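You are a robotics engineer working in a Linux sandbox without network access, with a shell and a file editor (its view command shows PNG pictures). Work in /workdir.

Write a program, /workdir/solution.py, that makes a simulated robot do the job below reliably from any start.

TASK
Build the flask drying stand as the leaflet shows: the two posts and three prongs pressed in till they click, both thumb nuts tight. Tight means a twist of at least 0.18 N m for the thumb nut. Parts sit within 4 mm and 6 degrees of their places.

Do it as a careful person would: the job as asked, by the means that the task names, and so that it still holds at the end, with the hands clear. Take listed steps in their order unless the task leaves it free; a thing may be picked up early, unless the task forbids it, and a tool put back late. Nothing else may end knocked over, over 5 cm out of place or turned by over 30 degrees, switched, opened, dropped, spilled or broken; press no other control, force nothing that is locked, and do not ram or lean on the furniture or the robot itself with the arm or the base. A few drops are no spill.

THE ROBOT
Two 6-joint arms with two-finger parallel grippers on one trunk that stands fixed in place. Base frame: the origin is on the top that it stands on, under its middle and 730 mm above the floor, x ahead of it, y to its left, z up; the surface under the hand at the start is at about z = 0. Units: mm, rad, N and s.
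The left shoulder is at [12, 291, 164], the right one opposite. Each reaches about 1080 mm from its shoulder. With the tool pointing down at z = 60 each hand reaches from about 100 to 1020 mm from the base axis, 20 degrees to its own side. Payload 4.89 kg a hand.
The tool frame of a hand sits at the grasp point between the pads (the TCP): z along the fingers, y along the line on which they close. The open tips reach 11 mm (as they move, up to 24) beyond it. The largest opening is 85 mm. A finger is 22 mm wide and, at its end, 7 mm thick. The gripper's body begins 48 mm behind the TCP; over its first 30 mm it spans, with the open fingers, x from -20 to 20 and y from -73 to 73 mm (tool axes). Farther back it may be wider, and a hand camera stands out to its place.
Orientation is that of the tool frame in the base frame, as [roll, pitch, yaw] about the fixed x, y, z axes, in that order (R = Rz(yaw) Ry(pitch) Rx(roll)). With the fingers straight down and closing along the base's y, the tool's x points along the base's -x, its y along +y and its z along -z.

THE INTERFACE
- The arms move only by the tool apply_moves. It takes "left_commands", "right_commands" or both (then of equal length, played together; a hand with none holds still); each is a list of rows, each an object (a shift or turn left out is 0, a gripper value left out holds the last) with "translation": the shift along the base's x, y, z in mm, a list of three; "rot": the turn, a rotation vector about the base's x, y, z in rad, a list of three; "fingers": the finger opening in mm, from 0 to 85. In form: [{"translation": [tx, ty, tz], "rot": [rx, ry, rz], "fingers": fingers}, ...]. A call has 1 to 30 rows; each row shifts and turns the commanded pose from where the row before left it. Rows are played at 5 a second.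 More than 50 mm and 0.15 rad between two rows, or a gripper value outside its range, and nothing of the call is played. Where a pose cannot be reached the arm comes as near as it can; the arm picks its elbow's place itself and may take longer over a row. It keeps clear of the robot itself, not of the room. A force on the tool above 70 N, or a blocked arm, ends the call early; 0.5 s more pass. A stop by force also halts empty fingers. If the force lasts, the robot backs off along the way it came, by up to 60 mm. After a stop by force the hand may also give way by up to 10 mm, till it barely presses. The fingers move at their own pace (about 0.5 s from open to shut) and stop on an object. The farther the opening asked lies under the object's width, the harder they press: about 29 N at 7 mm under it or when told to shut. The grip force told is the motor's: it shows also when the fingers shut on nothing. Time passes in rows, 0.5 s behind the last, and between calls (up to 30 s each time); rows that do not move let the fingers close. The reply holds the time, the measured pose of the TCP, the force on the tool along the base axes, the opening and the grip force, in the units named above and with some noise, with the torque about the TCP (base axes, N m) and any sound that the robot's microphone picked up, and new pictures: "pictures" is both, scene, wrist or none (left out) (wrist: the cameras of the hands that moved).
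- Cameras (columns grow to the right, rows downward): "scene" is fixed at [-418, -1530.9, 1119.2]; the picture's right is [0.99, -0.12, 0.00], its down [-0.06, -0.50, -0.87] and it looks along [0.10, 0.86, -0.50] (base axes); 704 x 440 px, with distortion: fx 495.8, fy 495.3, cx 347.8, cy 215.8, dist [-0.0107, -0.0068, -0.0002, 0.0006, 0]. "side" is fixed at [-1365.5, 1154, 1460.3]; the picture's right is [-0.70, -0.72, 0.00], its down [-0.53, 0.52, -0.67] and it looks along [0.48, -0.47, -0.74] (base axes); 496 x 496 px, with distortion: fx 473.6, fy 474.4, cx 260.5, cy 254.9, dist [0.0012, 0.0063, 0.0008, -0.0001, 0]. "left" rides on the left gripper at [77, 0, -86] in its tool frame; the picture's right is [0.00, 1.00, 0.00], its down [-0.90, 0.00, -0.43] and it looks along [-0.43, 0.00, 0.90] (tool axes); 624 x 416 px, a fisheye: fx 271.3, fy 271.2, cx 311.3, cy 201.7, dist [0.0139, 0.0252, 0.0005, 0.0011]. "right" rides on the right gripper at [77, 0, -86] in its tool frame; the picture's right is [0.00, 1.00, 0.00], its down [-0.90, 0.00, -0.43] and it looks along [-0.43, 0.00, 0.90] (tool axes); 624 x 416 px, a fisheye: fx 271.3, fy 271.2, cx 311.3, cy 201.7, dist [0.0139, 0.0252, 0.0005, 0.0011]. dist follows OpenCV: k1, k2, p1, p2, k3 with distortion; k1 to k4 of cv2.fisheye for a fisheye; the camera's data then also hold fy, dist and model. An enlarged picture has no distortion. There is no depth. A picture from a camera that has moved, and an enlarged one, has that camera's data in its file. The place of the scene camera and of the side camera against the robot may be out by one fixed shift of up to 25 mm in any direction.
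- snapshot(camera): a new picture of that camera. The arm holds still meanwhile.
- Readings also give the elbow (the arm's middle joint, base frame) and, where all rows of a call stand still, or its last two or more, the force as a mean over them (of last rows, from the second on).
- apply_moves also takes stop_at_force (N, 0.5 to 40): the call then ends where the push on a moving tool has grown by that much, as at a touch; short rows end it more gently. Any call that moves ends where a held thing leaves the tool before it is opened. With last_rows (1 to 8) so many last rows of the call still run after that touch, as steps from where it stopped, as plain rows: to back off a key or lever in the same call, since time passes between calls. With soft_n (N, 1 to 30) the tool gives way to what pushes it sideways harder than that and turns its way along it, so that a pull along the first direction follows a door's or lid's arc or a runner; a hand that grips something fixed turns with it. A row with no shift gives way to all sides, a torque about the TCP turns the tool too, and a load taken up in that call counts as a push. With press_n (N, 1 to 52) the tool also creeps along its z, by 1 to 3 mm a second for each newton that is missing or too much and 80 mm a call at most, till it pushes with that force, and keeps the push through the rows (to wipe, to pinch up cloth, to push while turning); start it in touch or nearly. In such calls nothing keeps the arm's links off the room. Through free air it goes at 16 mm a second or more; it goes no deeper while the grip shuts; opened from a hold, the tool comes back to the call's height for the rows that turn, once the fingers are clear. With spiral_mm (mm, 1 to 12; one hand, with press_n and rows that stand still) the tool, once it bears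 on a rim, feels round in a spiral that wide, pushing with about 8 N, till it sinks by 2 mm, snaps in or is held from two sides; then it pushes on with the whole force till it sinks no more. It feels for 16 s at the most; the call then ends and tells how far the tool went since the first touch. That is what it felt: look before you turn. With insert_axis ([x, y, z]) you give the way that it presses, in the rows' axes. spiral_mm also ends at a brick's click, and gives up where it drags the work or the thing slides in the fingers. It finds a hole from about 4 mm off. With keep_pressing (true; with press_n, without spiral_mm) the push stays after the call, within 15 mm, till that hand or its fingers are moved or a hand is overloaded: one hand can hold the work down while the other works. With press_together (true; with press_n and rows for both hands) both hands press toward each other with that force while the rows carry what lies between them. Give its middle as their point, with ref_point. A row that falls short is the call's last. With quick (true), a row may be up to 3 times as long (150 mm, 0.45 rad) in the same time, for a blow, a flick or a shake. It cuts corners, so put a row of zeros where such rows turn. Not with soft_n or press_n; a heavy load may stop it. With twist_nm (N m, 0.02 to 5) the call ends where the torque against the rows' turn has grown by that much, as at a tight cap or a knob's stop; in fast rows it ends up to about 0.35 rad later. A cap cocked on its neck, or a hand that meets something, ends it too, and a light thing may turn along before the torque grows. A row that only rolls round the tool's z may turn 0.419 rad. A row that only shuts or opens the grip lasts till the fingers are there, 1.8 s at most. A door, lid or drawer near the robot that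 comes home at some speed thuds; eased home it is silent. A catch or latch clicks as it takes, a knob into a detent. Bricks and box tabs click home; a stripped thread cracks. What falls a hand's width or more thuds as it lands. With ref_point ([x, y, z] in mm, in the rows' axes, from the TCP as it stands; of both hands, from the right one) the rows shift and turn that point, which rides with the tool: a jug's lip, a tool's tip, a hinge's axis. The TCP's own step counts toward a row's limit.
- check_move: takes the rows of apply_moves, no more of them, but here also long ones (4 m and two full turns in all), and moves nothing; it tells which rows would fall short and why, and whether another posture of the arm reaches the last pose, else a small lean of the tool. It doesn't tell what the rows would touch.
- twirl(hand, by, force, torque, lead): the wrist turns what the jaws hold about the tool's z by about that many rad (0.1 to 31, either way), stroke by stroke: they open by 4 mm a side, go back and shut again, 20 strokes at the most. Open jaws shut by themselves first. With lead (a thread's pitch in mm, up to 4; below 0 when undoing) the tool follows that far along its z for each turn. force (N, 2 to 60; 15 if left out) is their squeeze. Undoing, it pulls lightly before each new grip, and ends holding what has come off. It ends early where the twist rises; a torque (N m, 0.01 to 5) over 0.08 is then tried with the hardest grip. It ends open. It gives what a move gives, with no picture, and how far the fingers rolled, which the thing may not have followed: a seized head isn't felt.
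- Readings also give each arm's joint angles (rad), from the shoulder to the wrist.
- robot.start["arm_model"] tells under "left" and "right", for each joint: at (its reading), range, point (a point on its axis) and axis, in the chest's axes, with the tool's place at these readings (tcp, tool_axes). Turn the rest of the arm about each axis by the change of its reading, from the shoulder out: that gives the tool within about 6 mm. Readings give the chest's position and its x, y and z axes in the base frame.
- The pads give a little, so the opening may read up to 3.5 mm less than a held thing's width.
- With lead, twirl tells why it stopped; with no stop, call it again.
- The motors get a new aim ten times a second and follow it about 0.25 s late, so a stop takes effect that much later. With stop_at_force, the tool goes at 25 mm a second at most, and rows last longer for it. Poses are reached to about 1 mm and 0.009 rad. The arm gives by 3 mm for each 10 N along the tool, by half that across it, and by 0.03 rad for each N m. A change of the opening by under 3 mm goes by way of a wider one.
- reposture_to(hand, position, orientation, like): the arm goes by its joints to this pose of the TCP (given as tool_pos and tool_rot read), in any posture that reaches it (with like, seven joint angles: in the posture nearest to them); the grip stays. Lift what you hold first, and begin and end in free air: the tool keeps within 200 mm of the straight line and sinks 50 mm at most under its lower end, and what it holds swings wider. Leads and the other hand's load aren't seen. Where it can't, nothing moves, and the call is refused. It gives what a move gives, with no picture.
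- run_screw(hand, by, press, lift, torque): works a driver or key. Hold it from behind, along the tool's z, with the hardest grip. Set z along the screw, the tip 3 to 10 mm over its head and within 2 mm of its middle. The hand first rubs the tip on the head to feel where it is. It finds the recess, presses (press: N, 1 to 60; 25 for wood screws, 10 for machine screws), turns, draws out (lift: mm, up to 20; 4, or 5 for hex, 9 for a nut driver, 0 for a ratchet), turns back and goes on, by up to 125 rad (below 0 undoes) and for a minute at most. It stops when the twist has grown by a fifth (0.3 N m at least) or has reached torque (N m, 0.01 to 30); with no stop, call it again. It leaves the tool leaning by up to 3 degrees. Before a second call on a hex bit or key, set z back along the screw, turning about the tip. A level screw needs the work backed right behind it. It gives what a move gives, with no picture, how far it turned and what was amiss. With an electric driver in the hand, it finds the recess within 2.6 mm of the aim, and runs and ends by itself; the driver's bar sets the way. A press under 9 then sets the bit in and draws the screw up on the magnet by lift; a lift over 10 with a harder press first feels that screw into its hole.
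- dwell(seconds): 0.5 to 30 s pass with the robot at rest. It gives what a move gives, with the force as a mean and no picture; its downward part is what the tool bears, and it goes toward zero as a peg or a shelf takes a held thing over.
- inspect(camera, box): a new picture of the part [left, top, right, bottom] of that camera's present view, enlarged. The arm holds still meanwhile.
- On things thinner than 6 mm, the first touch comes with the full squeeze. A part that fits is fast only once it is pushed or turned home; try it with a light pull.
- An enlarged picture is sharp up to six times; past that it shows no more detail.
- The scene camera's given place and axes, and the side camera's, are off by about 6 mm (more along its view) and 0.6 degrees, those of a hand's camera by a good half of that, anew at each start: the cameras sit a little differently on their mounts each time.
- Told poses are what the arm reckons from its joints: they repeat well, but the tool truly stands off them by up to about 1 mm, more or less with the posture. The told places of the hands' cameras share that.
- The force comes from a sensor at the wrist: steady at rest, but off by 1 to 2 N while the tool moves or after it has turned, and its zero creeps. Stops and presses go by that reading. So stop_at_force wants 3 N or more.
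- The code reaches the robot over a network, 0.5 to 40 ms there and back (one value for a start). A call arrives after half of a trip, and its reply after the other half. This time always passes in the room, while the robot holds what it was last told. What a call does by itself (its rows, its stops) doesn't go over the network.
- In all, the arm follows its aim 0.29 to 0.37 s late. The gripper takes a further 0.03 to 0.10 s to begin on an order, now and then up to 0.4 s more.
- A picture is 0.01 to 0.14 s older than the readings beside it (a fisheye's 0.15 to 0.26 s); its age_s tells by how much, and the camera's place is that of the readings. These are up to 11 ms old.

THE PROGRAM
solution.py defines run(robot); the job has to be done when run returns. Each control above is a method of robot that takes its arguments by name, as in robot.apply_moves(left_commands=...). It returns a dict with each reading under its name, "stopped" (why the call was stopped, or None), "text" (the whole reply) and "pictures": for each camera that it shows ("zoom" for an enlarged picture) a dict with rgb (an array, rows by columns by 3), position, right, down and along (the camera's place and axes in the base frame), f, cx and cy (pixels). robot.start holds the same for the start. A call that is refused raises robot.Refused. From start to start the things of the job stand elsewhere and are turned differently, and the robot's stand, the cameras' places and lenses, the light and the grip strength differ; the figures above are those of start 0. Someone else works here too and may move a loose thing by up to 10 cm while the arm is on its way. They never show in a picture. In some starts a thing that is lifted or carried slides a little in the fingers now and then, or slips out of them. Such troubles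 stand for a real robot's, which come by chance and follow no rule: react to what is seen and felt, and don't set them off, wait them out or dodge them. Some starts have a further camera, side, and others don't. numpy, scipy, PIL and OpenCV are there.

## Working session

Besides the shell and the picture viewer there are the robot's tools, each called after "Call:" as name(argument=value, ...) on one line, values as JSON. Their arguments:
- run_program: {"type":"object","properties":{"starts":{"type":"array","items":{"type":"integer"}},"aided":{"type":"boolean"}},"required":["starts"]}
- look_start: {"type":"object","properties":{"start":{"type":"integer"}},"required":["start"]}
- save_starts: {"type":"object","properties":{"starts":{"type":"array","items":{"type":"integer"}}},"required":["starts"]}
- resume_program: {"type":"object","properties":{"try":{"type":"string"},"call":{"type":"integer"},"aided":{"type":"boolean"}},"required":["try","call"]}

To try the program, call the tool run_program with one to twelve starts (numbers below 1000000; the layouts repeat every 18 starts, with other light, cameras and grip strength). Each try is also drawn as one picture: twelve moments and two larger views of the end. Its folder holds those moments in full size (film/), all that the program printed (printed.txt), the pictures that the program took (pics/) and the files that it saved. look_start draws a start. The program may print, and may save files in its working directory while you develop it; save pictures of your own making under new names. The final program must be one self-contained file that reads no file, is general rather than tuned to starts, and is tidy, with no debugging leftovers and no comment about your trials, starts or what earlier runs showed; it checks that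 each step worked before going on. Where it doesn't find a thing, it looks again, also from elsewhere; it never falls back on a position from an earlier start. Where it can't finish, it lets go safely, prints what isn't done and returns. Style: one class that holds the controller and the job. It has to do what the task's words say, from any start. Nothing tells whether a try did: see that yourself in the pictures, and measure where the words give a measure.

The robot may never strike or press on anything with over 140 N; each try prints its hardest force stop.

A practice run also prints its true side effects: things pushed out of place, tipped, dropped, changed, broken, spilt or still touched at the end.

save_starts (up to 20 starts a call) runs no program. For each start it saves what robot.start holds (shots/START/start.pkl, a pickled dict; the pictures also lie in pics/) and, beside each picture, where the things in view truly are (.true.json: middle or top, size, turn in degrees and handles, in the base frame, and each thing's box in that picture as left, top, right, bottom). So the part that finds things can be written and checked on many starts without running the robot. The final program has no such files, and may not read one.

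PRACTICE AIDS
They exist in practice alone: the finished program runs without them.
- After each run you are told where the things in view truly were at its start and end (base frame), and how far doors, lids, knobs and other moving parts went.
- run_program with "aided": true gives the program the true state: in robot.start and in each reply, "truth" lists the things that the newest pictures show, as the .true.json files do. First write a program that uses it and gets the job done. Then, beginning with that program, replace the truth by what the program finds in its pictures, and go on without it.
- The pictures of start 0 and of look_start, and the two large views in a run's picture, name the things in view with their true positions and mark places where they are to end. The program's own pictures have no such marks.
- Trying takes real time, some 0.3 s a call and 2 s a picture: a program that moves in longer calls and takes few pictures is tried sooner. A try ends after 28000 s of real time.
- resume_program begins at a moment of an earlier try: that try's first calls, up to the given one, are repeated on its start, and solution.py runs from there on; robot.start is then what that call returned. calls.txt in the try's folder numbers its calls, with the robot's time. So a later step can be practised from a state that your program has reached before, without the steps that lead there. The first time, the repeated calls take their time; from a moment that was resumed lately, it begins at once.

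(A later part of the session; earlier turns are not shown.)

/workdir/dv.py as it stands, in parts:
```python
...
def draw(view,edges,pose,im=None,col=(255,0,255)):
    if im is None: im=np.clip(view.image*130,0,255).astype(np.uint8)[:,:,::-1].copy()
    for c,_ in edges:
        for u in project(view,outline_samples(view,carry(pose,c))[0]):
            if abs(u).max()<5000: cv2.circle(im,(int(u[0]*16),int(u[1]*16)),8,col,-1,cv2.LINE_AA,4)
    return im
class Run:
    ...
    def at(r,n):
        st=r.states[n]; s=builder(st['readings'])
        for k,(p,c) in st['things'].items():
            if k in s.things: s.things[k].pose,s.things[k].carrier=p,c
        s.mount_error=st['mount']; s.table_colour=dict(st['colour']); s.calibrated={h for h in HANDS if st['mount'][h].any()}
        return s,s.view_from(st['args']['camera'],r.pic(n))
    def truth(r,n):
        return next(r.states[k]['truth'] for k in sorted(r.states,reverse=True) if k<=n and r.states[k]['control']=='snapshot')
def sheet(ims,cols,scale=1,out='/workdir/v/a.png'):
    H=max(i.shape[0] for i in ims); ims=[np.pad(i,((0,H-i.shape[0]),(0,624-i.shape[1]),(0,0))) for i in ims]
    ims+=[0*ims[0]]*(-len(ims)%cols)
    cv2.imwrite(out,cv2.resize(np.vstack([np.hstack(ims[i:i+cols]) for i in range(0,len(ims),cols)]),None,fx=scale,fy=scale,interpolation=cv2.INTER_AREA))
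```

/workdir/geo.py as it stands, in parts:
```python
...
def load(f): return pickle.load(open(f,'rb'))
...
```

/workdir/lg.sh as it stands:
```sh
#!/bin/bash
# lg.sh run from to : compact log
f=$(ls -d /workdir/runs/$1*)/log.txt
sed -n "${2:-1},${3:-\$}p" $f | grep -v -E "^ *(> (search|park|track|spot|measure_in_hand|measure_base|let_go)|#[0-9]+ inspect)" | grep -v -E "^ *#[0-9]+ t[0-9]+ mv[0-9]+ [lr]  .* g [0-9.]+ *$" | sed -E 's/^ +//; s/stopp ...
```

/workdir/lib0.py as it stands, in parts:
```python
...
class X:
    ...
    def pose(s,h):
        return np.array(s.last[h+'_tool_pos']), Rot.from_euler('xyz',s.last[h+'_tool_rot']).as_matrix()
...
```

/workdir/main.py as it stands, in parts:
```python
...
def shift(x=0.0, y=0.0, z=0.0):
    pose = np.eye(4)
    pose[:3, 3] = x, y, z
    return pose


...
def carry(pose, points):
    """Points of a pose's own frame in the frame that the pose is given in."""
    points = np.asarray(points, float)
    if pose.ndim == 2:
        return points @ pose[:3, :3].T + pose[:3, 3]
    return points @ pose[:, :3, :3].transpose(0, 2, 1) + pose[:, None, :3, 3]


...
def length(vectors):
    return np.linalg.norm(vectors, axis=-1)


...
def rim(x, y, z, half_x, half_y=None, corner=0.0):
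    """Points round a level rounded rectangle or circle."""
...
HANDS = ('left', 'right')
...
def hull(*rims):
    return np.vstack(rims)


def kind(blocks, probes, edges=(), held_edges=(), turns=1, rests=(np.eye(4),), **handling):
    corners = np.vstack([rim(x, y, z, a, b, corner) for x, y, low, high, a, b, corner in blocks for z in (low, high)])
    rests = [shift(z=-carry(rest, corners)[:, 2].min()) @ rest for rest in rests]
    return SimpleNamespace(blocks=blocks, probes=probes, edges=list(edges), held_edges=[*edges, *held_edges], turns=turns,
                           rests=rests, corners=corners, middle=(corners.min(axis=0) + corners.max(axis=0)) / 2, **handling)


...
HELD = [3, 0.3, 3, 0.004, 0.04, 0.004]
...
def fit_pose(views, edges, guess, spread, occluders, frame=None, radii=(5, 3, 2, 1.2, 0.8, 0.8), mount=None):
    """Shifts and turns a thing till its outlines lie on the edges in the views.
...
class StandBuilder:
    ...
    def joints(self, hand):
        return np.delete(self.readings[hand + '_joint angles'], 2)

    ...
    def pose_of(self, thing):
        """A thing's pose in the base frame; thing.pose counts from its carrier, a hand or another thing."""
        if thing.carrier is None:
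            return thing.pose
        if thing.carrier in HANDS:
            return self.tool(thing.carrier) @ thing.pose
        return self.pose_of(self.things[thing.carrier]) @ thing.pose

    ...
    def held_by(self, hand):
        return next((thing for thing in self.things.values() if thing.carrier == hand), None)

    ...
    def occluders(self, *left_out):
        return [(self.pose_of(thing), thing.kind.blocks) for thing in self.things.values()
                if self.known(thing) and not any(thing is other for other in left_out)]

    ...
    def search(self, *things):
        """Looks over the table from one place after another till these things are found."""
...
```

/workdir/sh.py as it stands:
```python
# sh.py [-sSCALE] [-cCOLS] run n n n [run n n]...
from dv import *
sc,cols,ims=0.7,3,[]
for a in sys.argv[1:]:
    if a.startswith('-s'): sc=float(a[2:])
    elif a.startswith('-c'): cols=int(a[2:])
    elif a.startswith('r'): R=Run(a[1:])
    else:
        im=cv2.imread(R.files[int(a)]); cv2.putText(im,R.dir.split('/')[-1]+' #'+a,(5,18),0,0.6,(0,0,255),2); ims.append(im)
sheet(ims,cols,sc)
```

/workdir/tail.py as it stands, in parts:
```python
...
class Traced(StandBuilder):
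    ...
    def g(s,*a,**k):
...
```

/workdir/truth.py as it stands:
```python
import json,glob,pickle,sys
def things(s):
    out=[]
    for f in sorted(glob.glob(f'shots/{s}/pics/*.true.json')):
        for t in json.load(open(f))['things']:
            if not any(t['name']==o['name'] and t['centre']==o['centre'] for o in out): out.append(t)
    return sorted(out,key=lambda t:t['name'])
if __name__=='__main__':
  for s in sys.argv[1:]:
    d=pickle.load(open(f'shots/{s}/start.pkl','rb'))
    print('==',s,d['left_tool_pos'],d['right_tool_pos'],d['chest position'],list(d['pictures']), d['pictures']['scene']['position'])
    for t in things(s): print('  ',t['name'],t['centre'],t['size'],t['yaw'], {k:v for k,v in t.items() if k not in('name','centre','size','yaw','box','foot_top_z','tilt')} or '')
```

View /workdir/v/a.png

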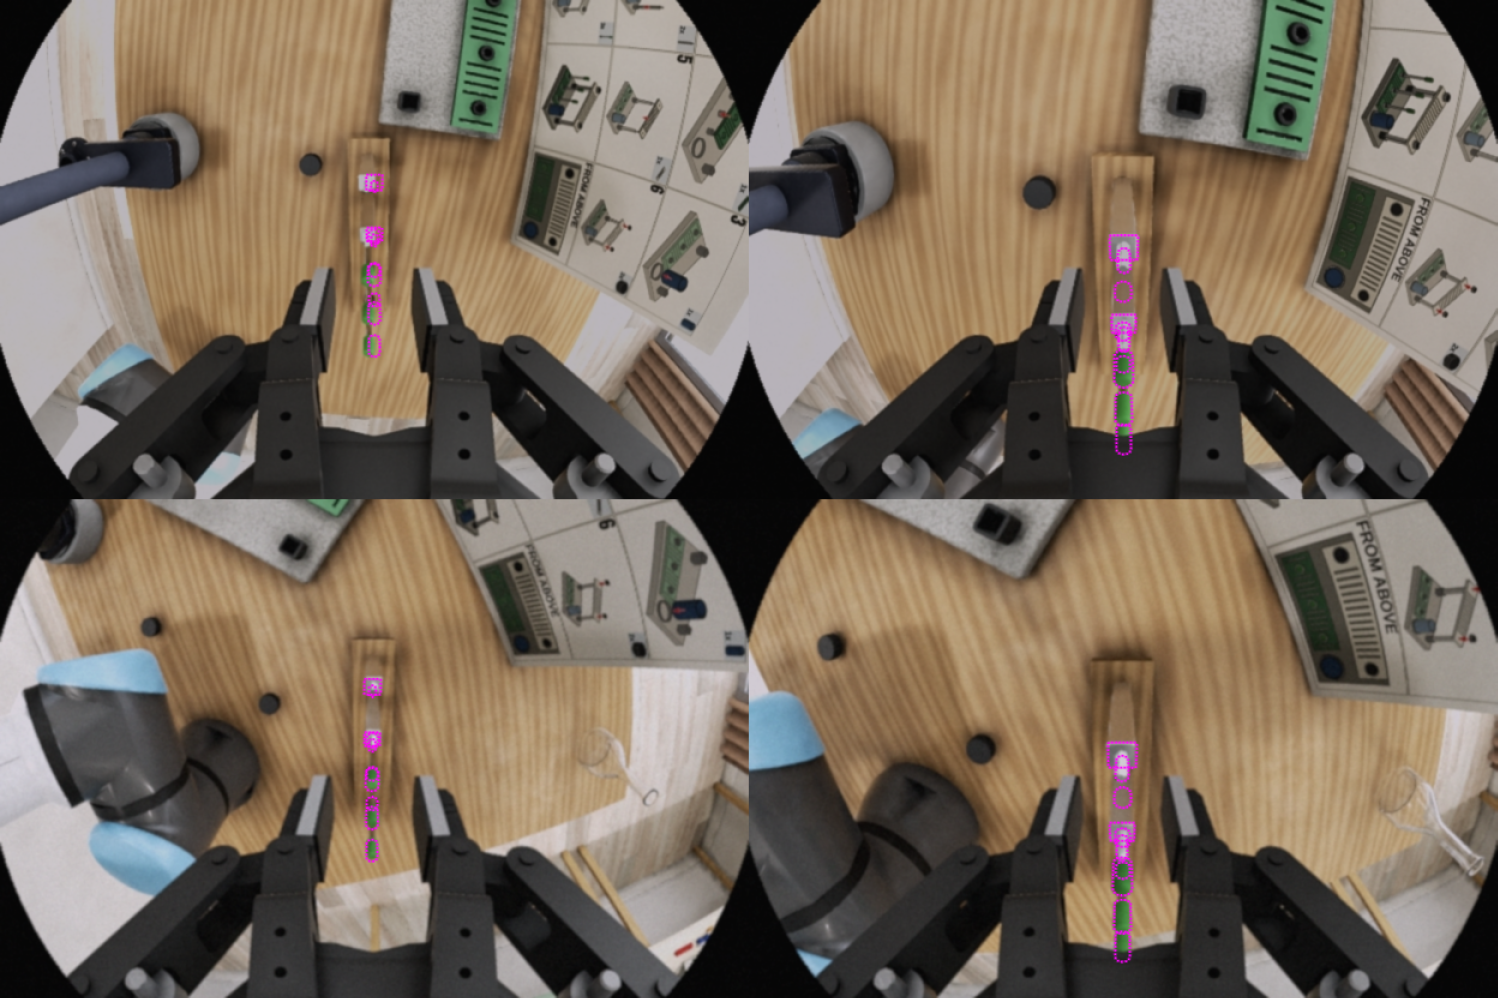

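```bash
cd /workdir && cat > mv.py <<'E'
from dv import *
for d in sorted(glob.glob('/workdir/runs/01[56]*')):
    st=pickle.load(open(d+'/states.pkl','rb')); last={}; out=[]
    stop=min([int(re.search(r'#(\d+)',l).group(1)) for l in open(d+'/log.txt') if 'twist_nm' in l]+[9999])
    for n in sorted(st):
        if n>stop: break
        if st[n]['control']!='snapshot' or not st[n].get('truth'): continue
        for t in st[n]['truth']:
            c=np.array(t['centre']); nm=t['name']
            if c[2]>80 or (c[2]>40 and nm not in('square post','flask prong','bud vase')): continue
            L=last.setdefault(nm,[])
            if not any(length(c-p)<4 for p,_ in L):
                if len(L)>={'thumb nut':2,'square post':2,'flask prong':3}.get(nm,1):
                    b=st[n]['things']['base'][0]
                    if b is None or nm in('drying stand base','peg holder') or length((c-b[:3,3])[:2])>125: out.append('#%d %s %s->%s y%s'%(n,nm,[p.tolist() for p,_ in L],c,t['yaw']))
                L.append((c,n))
    print(d.split('/')[-1],out)
E
python3 mv.py; grep -h "inhand" runs/01[56]*/log.txt | awk '{print}' | sed -E 's/.*(inhand.*)/\1/' | wc -l
```

```text
015_start0 []
016_start1 ['#57 draining grid [[132.0, 230.0, 5.0]]->[ 34. 225.   5.] y-94.0', '#230 thumb nut [[165.0, -242.0, 9.0], [243.0, -106.0, 9.0]]->[258. -36.  14.] y123.0']
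016_start10 []
016_start11 []
016_start12 []
016_start2 ['#11 flask prong [[257.0, -352.0, 70.0], [250.0, -402.0, 70.0], [244.0, -451.0, 70.0]]->[ 262. -354.   70.] y-96.0', '#11 flask prong [[257.0, -352.0, 70.0], [250.0, -402.0, 70.0], [244.0, -451.0, 70.0], [262.0, -354.0, 70.0]]->[ 255. -407.   70.] y-97.0']
016_start3 []
016_start4 []
016_start5 ['#66 draining grid [[74.0, 247.0, 5.0]]->[ 73. 238.   5.] y-103.0']
016_start6 []
016_start7 ['#92 brush cup [[199.0, 59.0, 35.0]]->[112.  47.  35.] y-68.0']
016_start8 []
016_start9 ['#237 thumb nut [[121.0, -224.0, 9.0], [505.0, -91.0, 9.0]]->[ 450. -119.   26.] y10.0', '#247 thumb nut [[121.0, -224.0, 9.0], [505.0, -91.0, 9.0], [450.0, -119.0, 26.0]]->[ 450. -118.    9.] y10.0']
174
```

```bash
cd /workdir && python3 - <<'E'
import glob,re
for d in sorted(glob.glob('runs/01[56]*')):
    cur=None; out=[]; q=None
    for l in open(d+'/log.txt'):
        m=re.search(r'> set_down (\w+ ?\d?)',l)
        if m: cur=m.group(1).strip(); out.append('\n   '+cur+':')
        m=re.search(r'fit \w+ ?\d? q ([\d.]+)',l)
        if m: q=m.group(1)
        m=re.search(r'TRUE d (\[.*?\]).*inhand (\[.*?\]) pitch (\S+)',l)
        if m: out.append('q%s d%s p%s'%(q,re.sub(' +',' ',m.group(1)),m.group(3)))
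        if 'twist_nm' in l: break
    txt=' '.join(out).split('\n')
    bad=[t for t in txt if any(max(abs(float(x)) for x in g.strip('[] ').split())>1.6 for g in re.findall(r'd(\[.*?\])',t)) or any(abs(float(p))>1.2 for p in re.findall(r' p(-?[\d.]+)',t))]
    print(d,len(txt)-1,'\n'.join(['']+bad))
E
```

```text
runs/015_start0 3 
   post 1: q0.35 d[-0.6 -0.1 -0.5] p0.1 q0.48 d[0. 0.3 1.9] p0.1
runs/016_start1 7 
   post 1: q0.39 d[0.7 0.3 1.8] p-0.1 q0.30 d[ 0.1 -0.1 1.6] p-0.1 
   post 2: q0.31 d[-0.2 0.4 21.5] p0.2 q0.43 d[ 0.6 0.5 21.4] p0.2 
runs/016_start10 8 
   cup: q0.88 d[-0.2 -1.4 -1.2] p-0.6 q0.74 d[ 0.7 -0.2 -0.6] p-1.3 
runs/016_start11 6 
   prong 2: q0.74 d[-1. -0.2 1.9] p0.2 q0.44 d[-0.8 -0.2 2.1] p0.2 
   prong 3: q0.79 d[-0.6 0. 1.7] p-0.1 q0.44 d[0.4 0.3 1.5] p-0.1
runs/016_start12 6 
runs/016_start2 3 
runs/016_start3 6 
   cup: q0.75 d[-1.3 -0.7 -1.7] p-0.4 q0.69 d[-0.5 -0.2 -0.7] p-1.1 
runs/016_start4 4 
runs/016_start5 6 
runs/016_start6 5 
runs/016_start7 7 
runs/016_start8 5 
runs/016_start9 6 
   nut 1: q0.98 d[-0.2 -1.1 -2.4] p15.9 q0.95 d[-0.1 -1.6 -4. ] p16.4 
```

```bash
cd /workdir && grep -n -E "snapshot|inhand" runs/016_start1/log.txt | grep -B1 -E "inhand" | grep -A1 snapshot | cut -c1-120 | sed -E 's/ +/ /g' | head -40; W=170 ./lg.sh 016_start2 1 45
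```

```text
169: #73 snapshot right 
172: < measure_in_hand None at [320.6 128.7 212.3] yaw 85.0 tilt 0.7 | TRUE d [ 0.6 -0.3 -0.7] yaw -95.0 tilt 0 inhand 
179: #76 snapshot right 
182: < measure_in_hand None at [320.6 127.1 54.5] yaw 84.9 tilt 0.1 | TRUE d [ 1.6 0.1 -0.5] yaw -95.0 tilt 0 inhand 
--
233: #104 snapshot right 
236: < measure_in_hand None at [308.9 0.2 241.7] yaw 24.6 tilt 0.2 | TRUE d [-0.1 -0.8 -1.3] yaw 174.0 tilt 0 inhand 
244: #108 snapshot right 
247: < measure_in_hand None at [309.1 2.6 78.6] yaw 25.1 tilt 0.8 | TRUE d [ 0.1 0.6 -0.4] yaw 174.0 tilt 0 inhand 
--
308: #133 snapshot right 
311: < measure_in_hand None at [407.7 190.3 281.8] yaw -95.3 tilt 0.3 | TRUE d [0.7 0.3 1.8] yaw -95.0 tilt 0 inhand [ 
318: #136 snapshot right 
321: < measure_in_hand None at [407.1 189.9 134.6] yaw -95.3 tilt 0.3 | TRUE d [ 0.1 -0.1 1.6] yaw -95.0 tilt 0 inhand
--
379: #162 snapshot right 
382: < measure_in_hand None at [388.8 -9.6 280.5] yaw -95.5 tilt 0.1 | TRUE d [-0.2 0.4 21.5] yaw -96.0 tilt 0 inhand
392: #168 snapshot right 
395: < measure_in_hand None at [389.6 -8.5 135.4] yaw -95.3 tilt 0.4 | TRUE d [ 0.6 0.5 21.4] yaw -95.0 tilt 0 inhand
--
449: #196 snapshot left 
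452: < measure_in_hand None at [399.3 90.7 212.4] yaw 84.1 tilt 0.2 | TRUE d [-0.7 -0.3 -0.6] yaw 84.0 tilt 0 inhand [
--
465: #205 snapshot left 
468: < measure_in_hand None at [397.9 91.1 184.8] yaw 84.6 tilt 0.2 | TRUE d [-0.1 0.1 -0.2] yaw 85.0 tilt 0 inhand [
--
703: #308 snapshot right 
706: < measure_in_hand None at [388.1 -9. 216.4] yaw -5.3 tilt 0.2 | TRUE d [ 0.1 -0. -0.6] yaw -93.0 tilt 3 inhand 
--
719: #317 snapshot right 
722: < measure_in_hand None at [389.3 -9.7 183.3] yaw -5.3 tilt 0.2 | TRUE d [ 0.3 0.3 -0.7] yaw -82.0 tilt 2 inhand 
--
1196: #652 snapshot right 
1199: < measure_in_hand None at [329.3 193. 271.4] yaw 84.2 tilt 0.6 | TRUE d [ 0.3 -0. 0.4] yaw 119.0 tilt 0 inhand
1207: #656 snapshot right 
1210: < measure_in_hand None at [326.1 190.8 113.9] yaw 84.3 tilt 0.1 | TRUE d [ 0.1 -0.2 -0.1] yaw 119.0 tilt 0 inhand
--
1268: #682 snapshot right 
1271: < measure_in_hand None at [319.8 124.8 271. ] yaw -95.6 tilt 0.3 | TRUE d [ 0.8 -0.2 1. ] yaw 78.0 tilt 0 inhand
1279: #686 snapshot right 
#5 snapshot left 
cand leaflet (None,) [(0.79, 554.0, -36.0), (0.66, 552.0, -54.0), (0.63, 569.0, -35.0)]
< spot True at [554.1 -35.9 135. ] yaw -92.5 tilt 0.0 | TRUE d [4.1 -3.9 2. ] yaw -91.0 tilt 0 
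cand base (None,) [(0.96, 278.0, -34.0), (0.64, 319.0, -28.0), (0.63, 256.0, 21.0)]
fit base q 0.88 seen 1.00 moved [4.03 2.04 7.28] [0. 1. 10.] 
< spot True at [282.2 -32.3 26. ] yaw -68.1 tilt 0.0 | TRUE d [3.2 -3.3 0. ] yaw -68.0 tilt 0 
cand holder (None,) [(0.92, 245.0, -461.0), (0.8, 258.0, -363.0), (0.73, 232.0, -507.0)]
fit holder q 0.57 seen 1.00 moved [3.96 5.28 6.08] [-1. 3. 38.] 
fit holder q 0.89 seen 1.00 moved [2.63 7.01 6.18] [-1. 2. -3.] 
< spot True at [260.8 -356.1 9.5] yaw -96.8 tilt 0.0 
> calibrate left
#11 snapshot left 
cand base (130,) [(0.96, 281.0, -30.0), (0.72, 336.0, -82.0), (0.64, 282.0, 1.0)]
#14 snapshot left 
cand base (130,) [(0.96, 280.0, -28.0), (0.68, 254.0, 33.0), (0.64, 291.0, 36.0)]
#17 snapshot left 
cand base (130,) [(0.96, 277.0, -26.0), (0.64, 251.0, 35.0), (0.62, 280.0, -14.0)]
#20 snapshot left 
cand base (130,) [(0.96, 275.0, -29.0), (0.68, 255.0, -63.0), (0.66, 246.0, -113.0)]
```

```bash
cd /workdir && sed -n 1,32p runs/016_start2/log.txt | cut -c1-150 | grep -v -E "fit|cand|spot"; python3 - <<'E'
from dv import *
R=Run('016_start2')
for n in (5,11,14):
    s,v=R.at(n); print(n,s.joints('left'),s.joints('right'),[(t['name'][-5:],t['centre']) for t in R.truth(n) if t['name'] in('flask prong','square post','peg holder')])
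d=pickle.load(open('shots/2/start.pkl','rb')); print(d['right_joint angles'],[(t['name'][-5:],t['centre']) for t in truth.things(2) if t['name'] in('flask prong','square post','peg holder')])
E
python3 sh.py -s1.0 -c2 r016_start2 5 11
```

```text
#1 t2 mv5 l  [473.8, -19.2, 429.5] F [-0.3, 0.6, -0.7] Tz -0.02 g 85.1  
#2 t3 mv5 r  [464.3, -448.1, 430.5] F [-1.0, 0.0, 0.0] Tz -0.01 g 85.1  
> search leaflet base holder
 > park right
  #3 t6 mv8 r  [447.5, -522.2, 419.9] F [0.3, 0.1, 0.2] Tz 0.0 g 85.1  
 #4 t12 mv27 l  [420.6, 149.8, 430.2] F [-0.3, 2.0, 0.0] Tz 0.11 g 85.1  
 #5 snapshot left 
  #6 inspect left [319, 118, 465, 264]
  #7 inspect left [505, 169, 601, 265]
  #8 inspect left [503, 177, 578, 252]
> calibrate left
 > search base
 > park right
  #9 t17 mv8 r  [321.4, -723.3, 418.9] F [0.9, 0.0, 0.2] Tz -0.01 g 85.1  
 #10 t19 mv11 l  [236.6, -31.7, 234.9] F [-0.2, 1.7, -0.2] Tz 0.08 g 85.1  
 #11 snapshot left 
 #12 inspect left [172, 0, 443, 271]
 > park right
 #13 t23 mv14 l  [282.2, -77.4, 235.2] F [-0.4, 1.7, -0.2] Tz 0.06 g 85.1  
5 [ 0.34 -0.13  1.47  1.35  1.57 -2.8 ] [-0.6  -0.25  1.6   1.35  1.57  0.  ] [('prong', [257.0, -352.0, 70.0]), ('prong', [250.0, -402.0, 70.0]), ('prong', [244.0, -451.0, 70.0]), (' post', [269.0, -253.0, 78.0]), (' post', [263.0, -302.0, 78.0])]
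11 [ 0.92 -0.02  1.88  1.86  1.57 -2.23] [-1.2  -0.24  1.59  1.34  1.57  0.  ] [('prong', [262.0, -354.0, 70.0]), ('prong', [255.0, -407.0, 70.0]), ('prong', [244.0, -451.0, 70.0]), (' post', [269.0, -253.0, 78.0]), (' post', [263.0, -302.0, 78.0]), ('older', [257.0, -352.0, 9.0])]
14 [ 0.9   0.12  1.73  1.85  1.57 -0.67] [-1.2  -0.24  1.59  1.34  1.57  0.  ] [('prong', [262.0, -354.0, 70.0]), ('prong', [255.0, -407.0, 70.0]), ('prong', [244.0, -451.0, 70.0]), (' post', [269.0, -253.0, 78.0]), (' post', [263.0, -302.0, 78.0]), ('older', [257.0, -352.0, 9.0])]
[-0.407, -0.246, 0.0, 1.984, 1.738, 1.571, -0.407] [('prong', [257.0, -352.0, 70.0]), ('prong', [250.0, -402.0, 70.0]), ('prong', [244.0, -451.0, 70.0]), ('older', [257.0, -352.0, 9.0]), (' post', [269.0, -253.0, 78.0]), (' post', [263.0, -302.0, 78.0])]
```

View /workdir/v/a.png

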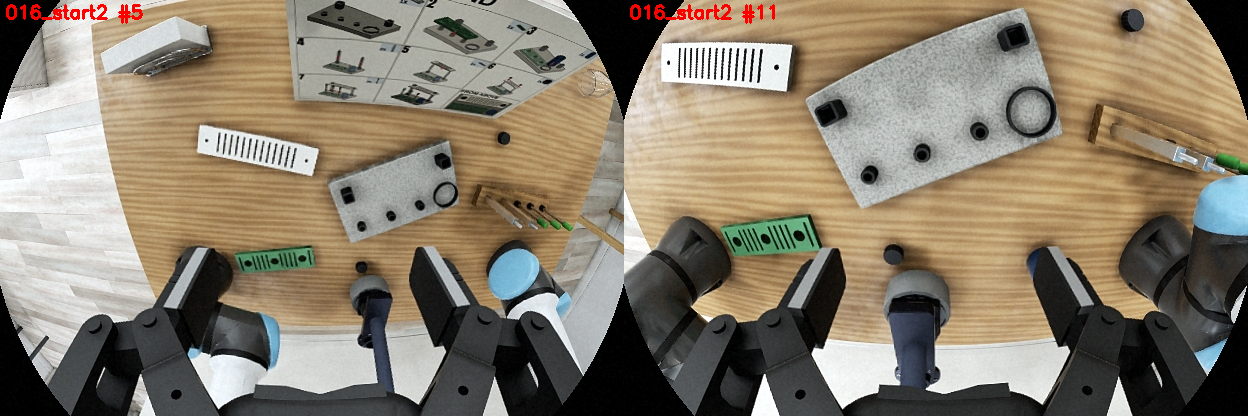

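```bash
cd /workdir && n=$(grep -n -m1 "> insert nut" runs/016_start3/log.txt | cut -d: -f1); sed -n "$n,$((n+125))p" runs/016_start3/log.txt | grep -E "press_n|stop_at|HEARD|dwell|STOP" | sed -E "s/^ +//; s/stopped in row ([0-9]+) \([a-z]+ hand\): /r\1 /; s/ +/ /g; s/'//g" | cut -c1-190 | head -52; ls runs/01[0-2]*/; grep -l twirl runs/0*/solution.py
```

```text
#228 t336 mv4 r {stop_at_force: 4.5} [223.8, 176.3, 194.2] F [-0.3, -1.8, -1.1] Tz 0.0 g 28.0 STOP r4 the force on the tool changed by as much as was asked; the commanded pose now l 
#229 t338 mv5 r {press_n: 5} [223.6, 176.5, 191.1] F [-1.6, -4.5, 5.0] Tz 0.01 g 28.0 
#230 t341 mv8 r {press_n: 4, twist_nm: 0.13} [223.6, 175.8, 190.7] F [-3.7, -8.5, 4.8] Tz 0.09 g 28.0 
#233 t347 dwell r {seconds: 0.6} [224.0, 176.8, 186.8] F [0.4, -0.3, -0.2] Tz 0.01 g 38.0 
#235 t352 mv8 r {press_n: 4, twist_nm: 0.13} [223.2, 175.3, 186.4] F [-3.1, -12.6, 2.8] Tz 0.1 g 27.6 
#238 t357 dwell r {seconds: 0.6} [223.8, 176.8, 183.2] F [0.5, 0.0, 0.0] Tz 0.0 g 37.6 
#240 t362 mv8 r {press_n: 4, twist_nm: 0.13} [223.3, 175.4, 182.8] F [-2.5, -12.7, 2.5] Tz 0.1 g 27.6 
#243 t367 dwell r {seconds: 0.6} [224.0, 177.5, 181.6] F [0.6, 0.8, 5.8] Tz -0.08 g 38.0 
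#245 t370 mv8 r {press_n: 4, twist_nm: 0.13} [224.2, 176.1, 182.7] F [-0.2, -1.4, -0.4] Tz 0.01 g 27.6 STOP r4 the torque grew by the amount asked; the commanded pose is now the measured one
#248 t374 dwell r {seconds: 0.6} [224.3, 176.1, 182.7] F [0.0, -0.3, -0.3] Tz 0.0 g 37.6 
#250 t377 mv5 r {press_n: 7} [223.8, 176.6, 182.9] F [-1.3, -1.2, 6.9] Tz -0.03 g 27.6 
#251 t384 mv28 r {press_n: 7, twist_nm: 0.29} [224.0, 176.2, 182.8] F [-2.2, -1.8, 5.2] Tz 0.05 g 27.6 
#252 t385 dwell r {seconds: 0.6} [224.0, 176.2, 182.8] F [-2.1, -2.0, 5.3] Tz 0.05 g 27.6 
#255 t390 dwell r {seconds: 0.6} [224.1, 176.3, 181.6] F [0.4, 1.8, 8.5] Tz -0.08 g 38.8 
#257 t394 mv8 r {press_n: 4, twist_nm: 0.13} [223.4, 176.1, 182.8] F [-4.7, -2.9, 2.6] Tz 0.08 g 27.6 
#260 t400 dwell r {seconds: 0.6} [224.6, 176.1, 181.9] F [1.2, 1.1, 2.1] Tz -0.04 g 38.4 
#262 t403 mv8 r {press_n: 4, twist_nm: 0.13} [223.4, 176.1, 182.8] F [-1.2, -1.0, -0.7] Tz 0.01 g 27.2 STOP r8 the torque grew by the amount asked; the commanded pose is now the measured one
#265 t407 dwell r {seconds: 0.6} [223.4, 176.2, 182.9] F [0.7, 0.1, 0.2] Tz 0.01 g 38.0 
#267 t410 mv5 r {press_n: 7} [223.5, 176.3, 183.0] F [-0.2, -1.6, 7.0] Tz -0.01 g 26.8 
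#268 t416 mv28 r {press_n: 7, twist_nm: 0.29} [223.5, 176.2, 182.9] F [-0.9, -2.2, 5.7] Tz 0.04 g 26.8 
#269 t418 dwell r {seconds: 0.6} [223.5, 176.2, 182.9] F [-1.0, -2.4, 5.6] Tz 0.04 g 26.8 
#272 t423 dwell r {seconds: 0.6} [222.9, 175.9, 181.4] F [-1.2, 1.2, 8.1] Tz -0.12 g 38.4 
#274 t426 mv8 r {press_n: 4, twist_nm: 0.13} [223.2, 176.2, 182.8] F [1.2, 0.4, 1.8] Tz -0.03 g 26.8 STOP r5 the torque grew by the amount asked; the commanded pose is now the measured one 
#277 t430 dwell r {seconds: 0.6} [223.3, 176.3, 182.8] F [1.0, 0.8, 2.0] Tz -0.04 g 38.0 
#279 t433 mv5 r {press_n: 7} [223.2, 176.1, 182.9] F [0.0, -1.4, 8.3] Tz -0.06 g 27.2 
#280 t440 mv28 r {press_n: 7, twist_nm: 0.29} [223.3, 176.1, 182.8] F [0.3, -1.1, 5.9] Tz 0.04 g 27.2 
#281 t441 dwell r {seconds: 0.6} [223.3, 176.1, 182.8] F [0.1, -0.9, 5.7] Tz 0.04 g 27.2 
#284 t446 dwell r {seconds: 0.6} [223.6, 176.7, 181.6] F [1.6, 1.3, 5.1] Tz -0.08 g 38.4 
#286 t450 mv8 r {press_n: 4, twist_nm: 0.13} [223.5, 175.6, 182.7] F [-0.2, -3.8, 4.4] Tz 0.02 g 27.6 
#289 t455 dwell r {seconds: 0.6} [223.9, 176.6, 181.8] F [1.5, 0.2, 1.7] Tz -0.01 g 38.4 
#291 t459 mv8 r {press_n: 4, twist_nm: 0.13} [223.3, 175.6, 182.6] F [-0.5, -4.3, 3.5] Tz 0.02 g 27.6 
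#294 t464 dwell r {seconds: 0.6} [223.8, 176.5, 181.7] F [1.2, 0.4, 2.1] Tz -0.03 g 38.4 
#296 t468 mv8 r {press_n: 4, twist_nm: 0.13} [223.4, 175.5, 182.7] F [-1.2, -4.4, 3.6] Tz 0.06 g 27.6 
#299 t473 dwell r {seconds: 0.6} [223.9, 176.6, 181.6] F [1.0, 0.6, 1.7] Tz -0.02 g 38.4 
#301 t477 mv8 r {press_n: 4, twist_nm: 0.13} [223.3, 175.4, 182.8] F [-0.7, -4.0, 3.4] Tz 0.02 g 27.6 
#304 t482 dwell r {seconds: 0.6} [223.7, 176.5, 181.8] F [1.2, 0.6, 1.7] Tz -0.02 g 38.4 
#306 t486 mv8 r {press_n: 4, twist_nm: 0.13} [223.2, 175.5, 183.0] F [-0.7, -4.2, 3.5] Tz 0.07 g 27.6 
#309 t491 dwell r {seconds: 0.6} [223.9, 176.3, 182.4] F [1.2, 0.9, 1.6] Tz -0.02 g 38.4 
#311 t496 mv8 r {press_n: 4, twist_nm: 0.13} [223.3, 175.6, 182.7] F [-0.2, -4.0, 3.8] Tz 0.04 g 27.6 
#314 t501 dwell r {seconds: 0.6} [223.9, 176.6, 181.9] F [0.8, 1.0, 1.5] Tz -0.02 g 38.4 
#316 t505 mv8 r {press_n: 4, twist_nm: 0.13} [223.5, 175.6, 182.9] F [-1.0, -3.8, 1.2] Tz 0.05 g 27.6 
#319 t510 dwell r {seconds: 0.6} [223.7, 176.5, 182.6] F [0.7, 0.8, 1.6] Tz -0.02 g 38.4 
#321 t514 mv8 r {press_n: 4, twist_nm: 0.13} [223.2, 176.1, 182.6] F [0.7, 1.0, 1.3] Tz -0.2 g 27.2 STOP r7 the torque grew by the amount asked; the commanded pose is now the measured one HE
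#324 t518 dwell r {seconds: 0.6} [223.3, 176.1, 182.6] F [1.1, 0.9, 2.2] Tz -0.05 g 38.4 
#325 t519 mv2 r [223.3, 176.1, 182.9] F [0.9, 0.4, 3.0] Tz -0.03 g 27.2 HEARD snap
#326 t521 mv5 r {press_n: 7} [223.3, 176.1, 182.9] F [0.7, -0.5, 9.5] Tz -0.02 g 27.2 
#327 t522 mv28 r {press_n: 7, twist_nm: 0.29} [223.3, 176.1, 182.8] F [1.0, 0.8, 3.1] Tz -0.2 g 27.2 STOP r3 the torque grew by the amount asked; the commanded pose is now the measured one 
#328 t523 dwell r {seconds: 0.6} [223.3, 176.1, 182.7] F [0.7, 0.6, 1.9] Tz -0.14 g 27.2 HEARD pop
#331 t527 dwell r {seconds: 0.6} [223.4, 176.2, 182.7] F [1.1, 1.1, 1.4] Tz -0.04 g 38.4 
#332 t528 mv2 r [223.4, 176.2, 182.9] F [1.2, 0.8, 2.4] Tz -0.07 g 27.6 HEARD snap
#333 t529 mv8 r {press_n: 4, twist_nm: 0.13} [223.9, 176.6, 182.8] F [0.6, 3.2, 1.4] Tz -0.37 g 27.2 STOP r3 the torque grew by the amount asked; the commanded pose is now the measured one 
#334 t531 mv2 r [223.6, 175.8, 183.1] F [1.3, 1.0, 1.5] Tz -0.02 g 38.0 HEARD pop
runs/010_start0/:
calls.txt
film
film.png
pics
printed.txt
solution.py

runs/011_start0/:
calls.txt
film
film.png
pics
printed.txt
solution.py

runs/012_start0/:
calls.txt
checks.pkl
film
film.png
pics
printed.txt
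solution.py
runs/006_start0/solution.py
runs/007_start0/solution.py
runs/008_start0/solution.py
runs/011_start0/solution.py
runs/015_start0/solution.py
```

```bash
cd /workdir && python3 - <<'E'
from dv import *
ims=[]
for key,ns in(('016_start1',(133,136,162,168,652,656)),):
    R=Run(key)
    for n in ns:
        s,v=R.at(n); h=s.held_by(v.hand)
        im=np.clip(v.image*130,0,255).astype(np.uint8)[:,:,::-1].copy()
        a=im[110:330,240:385]; b=draw(v,h.kind.held_edges,s.pose_of(h))[110:330,240:385]
        ims.append(cv2.resize(np.hstack([a,b]),None,fx=2.15,fy=2.15,interpolation=cv2.INTER_CUBIC)[:,:624])
sheet(ims,3,0.85)
E
```

```text
(no output)
```

View /workdir/v/a.png

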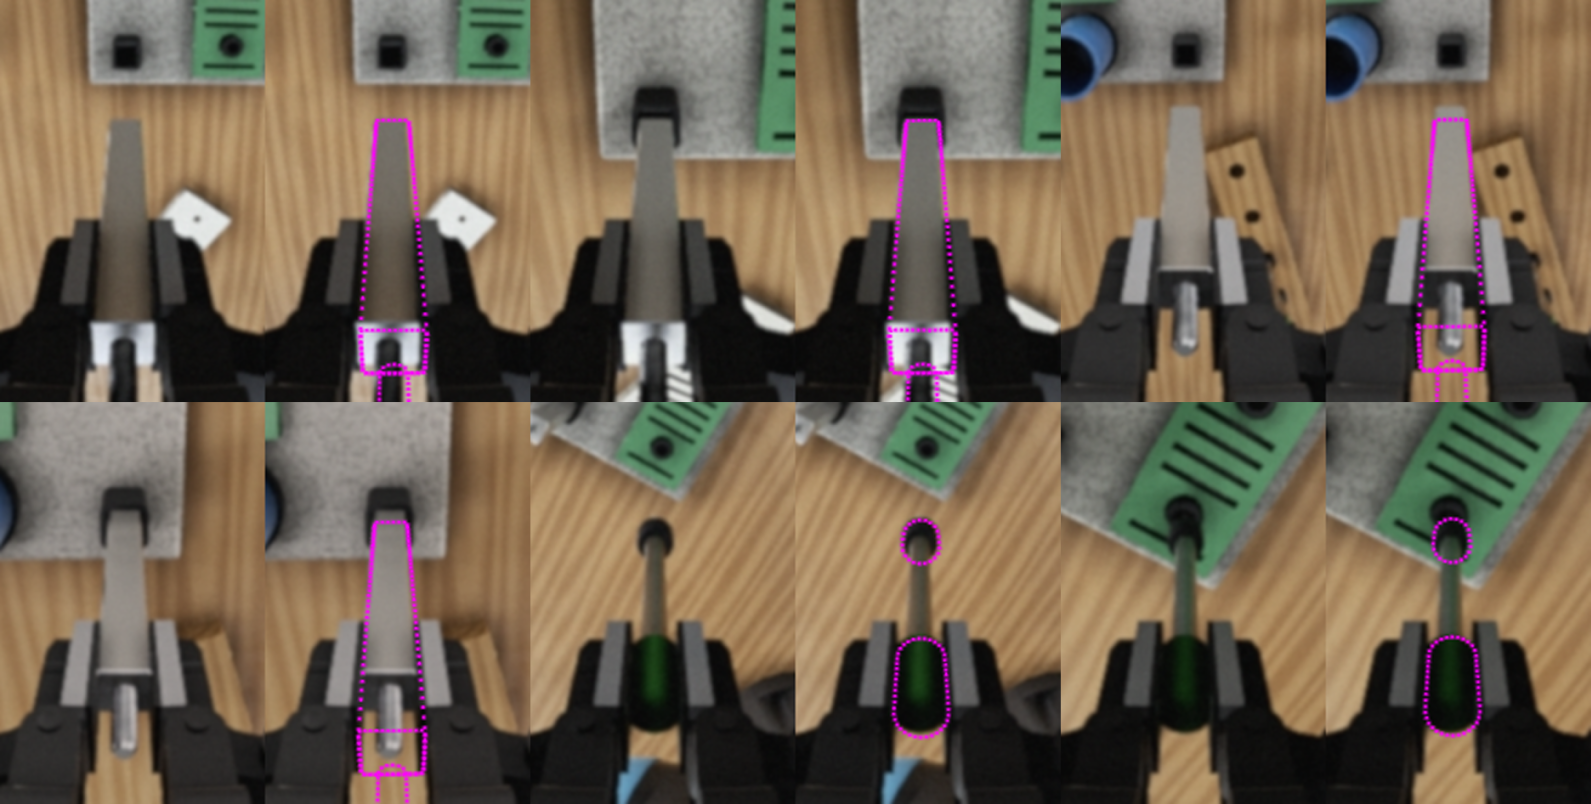

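```bash
cd /workdir && cat > b1.py <<'E'
from dv import *
# held posts: compare cue sets
def runs():
    for d in sorted(glob.glob('/workdir/runs/01[56]*')):
        R=Run.__new__(Run); R.dir=d; R.states=pickle.load(open(d+'/states.pkl','rb'))
        fs=sorted([f for f in glob.glob(d+'/pics/*.png') if not os.path.basename(f).startswith('000')],key=lambda f:int(os.path.basename(f).split('_')[0]))
        R.files=dict(zip([k for k in sorted(R.states) if 'truth' in R.states[k]],fs)); yield R
top=rim(0,0,125,7,7,1); stud=hull(rim(0, 0, 131, 2.9), rim(0, 0, 144.5, 2.9), rim(0, 0, 146, 2)); stud2=hull(rim(0, 0, 125, 2.9), rim(0, 0, 144.5, 2.9), rim(0, 0, 146, 2)); body=hull(rim(0, 0, 0, 7, 7, 1), top); foot=hull(rim(0,0,0,7,7,1),rim(0,0,1,7,7,1))
SETS={'none':[(top,None),(stud2,None),(body,None)],'cool':[(top,'cool'),(stud2,None),(body,None)],'tb':[(top,None),(body,None)]}
if __name__=='__main__':
  for R in runs():
    for n,st in R.states.items():
        if st['control']!='snapshot' or 'truth' not in st: continue
        held=[k for k,(p,c) in st['things'].items() if c in HANDS and k.startswith('post')]
        if not held: continue
        s,v=R.at(n); th=s.things[held[0]]; P=s.pose_of(th)
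        tr=min([t for t in st['truth'] if t['name']=='square post'],key=lambda t:length(t['centre']-carry(P,th.kind.middle)))
        out=[]
        for nm,E in SETS.items():
            fs=[fit_pose([v],E,shift(z=-dz)@P,HELD,s.occluders(th),frame=v.tool) for dz in (0,7,14,21,28)]
            b=max(fs,key=lambda f:f.quality); wrong=[f.quality for f in fs if abs(f.pose[2,3]-b.pose[2,3])>3]
            out.append('%s q%.2f/%.2f d%s'%(nm,b.quality,max(wrong+[0]),(carry(b.pose,th.kind.middle)-tr['centre']).round(1)))
        print(R.dir[-7:],n,' | '.join(out))
E
python3 b1.py | sed -E 's/ +/ /g'
```

```text
_start0 165 none q0.71/0.56 d[-1.1 0.1 -0.5] | cool q0.66/0.62 d[-1.1 0. -0.5] | tb q0.76/0.71 d[ -1.7 4.6 -19.2]
_start0 168 none q0.77/0.65 d[-0.2 -1. 0.9] | cool q0.70/0.61 d[-0.3 -0.7 1.4] | tb q0.77/0.74 d[ 0. -1. 1.1]
_start1 133 none q0.50/0.49 d[ 1.4 4.5 -17.9] | cool q0.47/0.42 d[ 0.7 -0.5 0.7] | tb q0.71/0.70 d[ 1.4 4.4 -17.9]
_start1 136 none q0.51/0.50 d[ 0.1 -0.5 1.5] | cool q0.47/0.46 d[ 0.3 0.7 -6.3] | tb q0.65/0.56 d[ 0.5 2.7 -17.7]
_start1 162 none q0.87/0.73 d[-0.5 -1. -0.1] | cool q0.67/0.63 d[-0.5 -1.9 15.3] | tb q0.80/0.78 d[-0.3 -0.7 0.6]
_start1 168 none q0.69/0.62 d[ 0.2 -0.2 0.5] | cool q0.62/0.60 d[ 0.3 -0.6 15.3] | tb q0.70/0.66 d[ 0.5 1.7 18.8]
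start10 142 none q0.84/0.63 d[-0.1 1.2 -1.6] | cool q0.76/0.66 d[-0.1 1.2 -1.4] | tb q0.79/0.68 d[-0. 0.8 -1.3]
start10 147 none q0.71/0.55 d[ 0.3 0.1 -0.9] | cool q0.61/0.49 d[ 0.3 -0.1 -0.6] | tb q0.79/0.75 d[ 0.3 0.1 -0.9]
start10 173 none q0.75/0.61 d[ 0.3 -0.5 -0.2] | cool q0.66/0.61 d[ 0.4 -0.4 -0.4] | tb q0.74/0.69 d[ 0.2 -0.2 0.2]
start10 177 none q0.86/0.67 d[-0.1 -0.7 0.1] | cool q0.72/0.67 d[-0.1 -0.6 -0.2] | tb q0.78/0.75 d[-0.2 -0.3 0.7]
start11 468 none q0.82/0.71 d[-0.5 0.5 -0.3] | cool q0.79/0.70 d[-0.2 0.2 -1. ] | tb q0.83/0.73 d[-1.7 2.1 -3.3]
start11 471 none q0.86/0.69 d[-0.6 0.4 -0.1] | cool q0.88/0.69 d[-0.5 0.3 -0.8] | tb q0.87/0.81 d[-2.3 2.4 -3.9]
start12 182 none q0.88/0.65 d[ 0.3 -0.1 0.3] | cool q0.76/0.51 d[ 0.3 -0.1 0.3] | tb q0.82/0.68 d[ 0.2 0.2 -0.4]
start12 187 none q0.82/0.57 d[ 0.1 -0.2 0.5] | cool q0.66/0.51 d[ 0.1 -0.2 0.4] | tb q0.81/0.77 d[-0. -0. -0.2]
start12 218 none q0.82/0.65 d[ 0.2 -0.1 0.6] | cool q0.65/0.64 d[ 0.2 -0.1 0.6] | tb q0.70/0.69 d[ 0.3 -0.2 0.6]
start12 221 none q0.86/0.70 d[-0.7 -0.3 0.6] | cool q0.74/0.61 d[-0.7 -0.1 0.7] | tb q0.80/0.79 d[ -0.5 0.1 -10.3]
_start3 135 none q0.87/0.60 d[0.1 0.4 0.2] | cool q0.81/0.64 d[0.1 0.3 0.3] | tb q0.77/0.75 d[ 0.3 2.4 -15. ]
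_start3 138 none q0.76/0.55 d[-0.3 0.2 -0.3] | cool q0.69/0.53 d[-0.3 0.3 -0.3] | tb q0.77/0.75 d[-0.3 0.2 -0.4]
_start3 166 none q0.87/0.68 d[-0.3 -0.7 0.2] | cool q0.86/0.68 d[-0.3 -0.6 -0.3] | tb q0.91/0.78 d[-0.5 -3.4 -3.9]
_start3 169 none q0.87/0.69 d[ 0.1 -1.2 0. ] | cool q0.73/0.67 d[ 0.1 -1. -0.3] | tb q0.76/0.75 d[ 0. -1.6 -14.4]
_start4 73 none q0.75/0.55 d[0.6 0.3 0.6] | cool q0.59/0.53 d[0.6 0.4 0.6] | tb q0.76/0.76 d[0.5 0.1 0.3]
_start4 76 none q0.77/0.63 d[-0.3 -0.4 0.3] | cool q0.67/0.63 d[-0.2 -0.2 0.4] | tb q0.75/0.73 d[ -1.1 -3.3 -16.4]
_start4 103 none q0.88/0.67 d[ 0.7 0.2 -0. ] | cool q0.86/0.66 d[ 0.6 0.2 -0.1] | tb q0.75/0.65 d[ 0.4 0.7 -0.8]
_start4 107 none q0.82/0.50 d[ 0.5 0.2 -0.5] | cool q0.72/0.42 d[ 0.4 -0.1 -0.1] | tb q0.66/0.54 d[ 1.3 4.8 -18.2]
_start5 159 none q0.64/0.59 d[ 0.2 1.9 -5.9] | cool q0.61/0.56 d[ 0.2 1.9 -5.9] | tb q0.80/0.73 d[ 0. 2.2 -14.8]
_start5 162 none q0.86/0.73 d[ 0.7 0.1 -0.6] | cool q0.74/0.67 d[ 0.7 0. -0.5] | tb q0.82/0.74 d[ 0.5 -0.1 -0.4]
_start5 190 none q0.86/0.70 d[-0.1 0.4 0.5] | cool q0.85/0.71 d[-0.2 0.8 0. ] | tb q0.73/0.72 d[ 0.3 -0.4 -8.3]
_start5 196 none q0.85/0.67 d[-0.1 0.1 0.8] | cool q0.75/0.67 d[-0.1 0.2 0.5] | tb q0.78/0.74 d[ -0.1 -0. -14.2]
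_start6 104 none q0.82/0.73 d[ 0.6 -0.6 1.1] | cool q0.76/0.66 d[ 1. -0.7 0.5] | tb q0.73/0.66 d[ 0.4 -0.4 0.8]
_start6 107 none q0.92/0.66 d[-0.3 0.3 -0.5] | cool q0.79/0.68 d[-0.3 0.3 -0.3] | tb q0.86/0.73 d[0.3 0. 0.1]
_start6 137 none q0.77/0.66 d[-0.1 -0.3 0.4] | cool q0.77/0.68 d[-0.3 -0.3 -0.2] | tb q0.68/0.65 d[ 0. -0.5 0.2]
_start6 141 none q0.92/0.71 d[ 0. 0.1 -0.3] | cool q0.73/0.69 d[-0.1 0.1 -0.4] | tb q0.89/0.74 d[ 0. -0. -0.3]
_start7 397 none q0.89/0.71 d[-0.1 2.5 -1.1] | cool q0.87/0.71 d[-0. 2.4 -1.6] | tb q0.81/0.78 d[-0.1 2.4 -1.4]
_start7 403 none q0.88/0.58 d[-0.6 0.4 0.6] | cool q0.80/0.67 d[-0.6 0.4 0.7] | tb q0.87/0.73 d[-0.5 0.6 0. ]
_start7 439 none q0.90/0.62 d[ 0.1 0.9 -0.6] | cool q0.88/0.70 d[ 0.1 0.9 -0.8] | tb q0.83/0.78 d[ 0.1 1.1 -1. ]
_start7 442 none q0.88/0.64 d[-0.4 0.3 -0.5] | cool q0.82/0.68 d[-0.4 0.3 -0.5] | tb q0.82/0.70 d[-0.4 0.5 -0.9]
_start8 99 none q0.88/0.71 d[-1.3 -0.2 0.6] | cool q0.70/0.68 d[-1.1 -0.1 0.7] | tb q0.81/0.73 d[-1.4 -0.3 0.5]
_start8 103 none q0.83/0.69 d[-0.8 -0.1 0.8] | cool q0.70/0.67 d[-0.7 -0. 0.8] | tb q0.79/0.74 d[-1. -0.1 0.6]
_start8 130 none q0.79/0.61 d[ 0.2 0.6 -1.2] | cool q0.75/0.65 d[ 0.5 0.8 -1. ] | tb q0.75/0.63 d[-0.1 0.4 -0.8]
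_start8 134 none q0.86/0.66 d[0.2 0.3 0. ] | cool q0.76/0.66 d[ 0.3 0.3 -0.1] | tb q0.76/0.74 d[ 0.8 0.6 -8.2]
_start9 128 none q0.88/0.68 d[0.1 0.6 0.2] | cool q0.79/0.68 d[0.1 0.6 0.2] | tb q0.74/0.73 d[0.2 0.7 0. ]
_start9 134 none q0.89/0.64 d[ 0.7 0.3 -0.3] | cool q0.79/0.63 d[ 0.7 0.4 -0.3] | tb q0.80/0.72 d[ 0.7 0.3 -0.3]
_start9 161 none q0.90/0.68 d[-0.2 -0.4 0.1] | cool q0.72/0.67 d[-0.1 -0.3 0.2] | tb q0.88/0.75 d[-0.3 -0.6 -0.2]
_start9 164 none q0.94/0.74 d[-0.1 -0.5 0.1] | cool q0.77/0.70 d[-0. -0.3 0.3] | tb q0.93/0.76 d[-0.2 -0.5 0.1]
```

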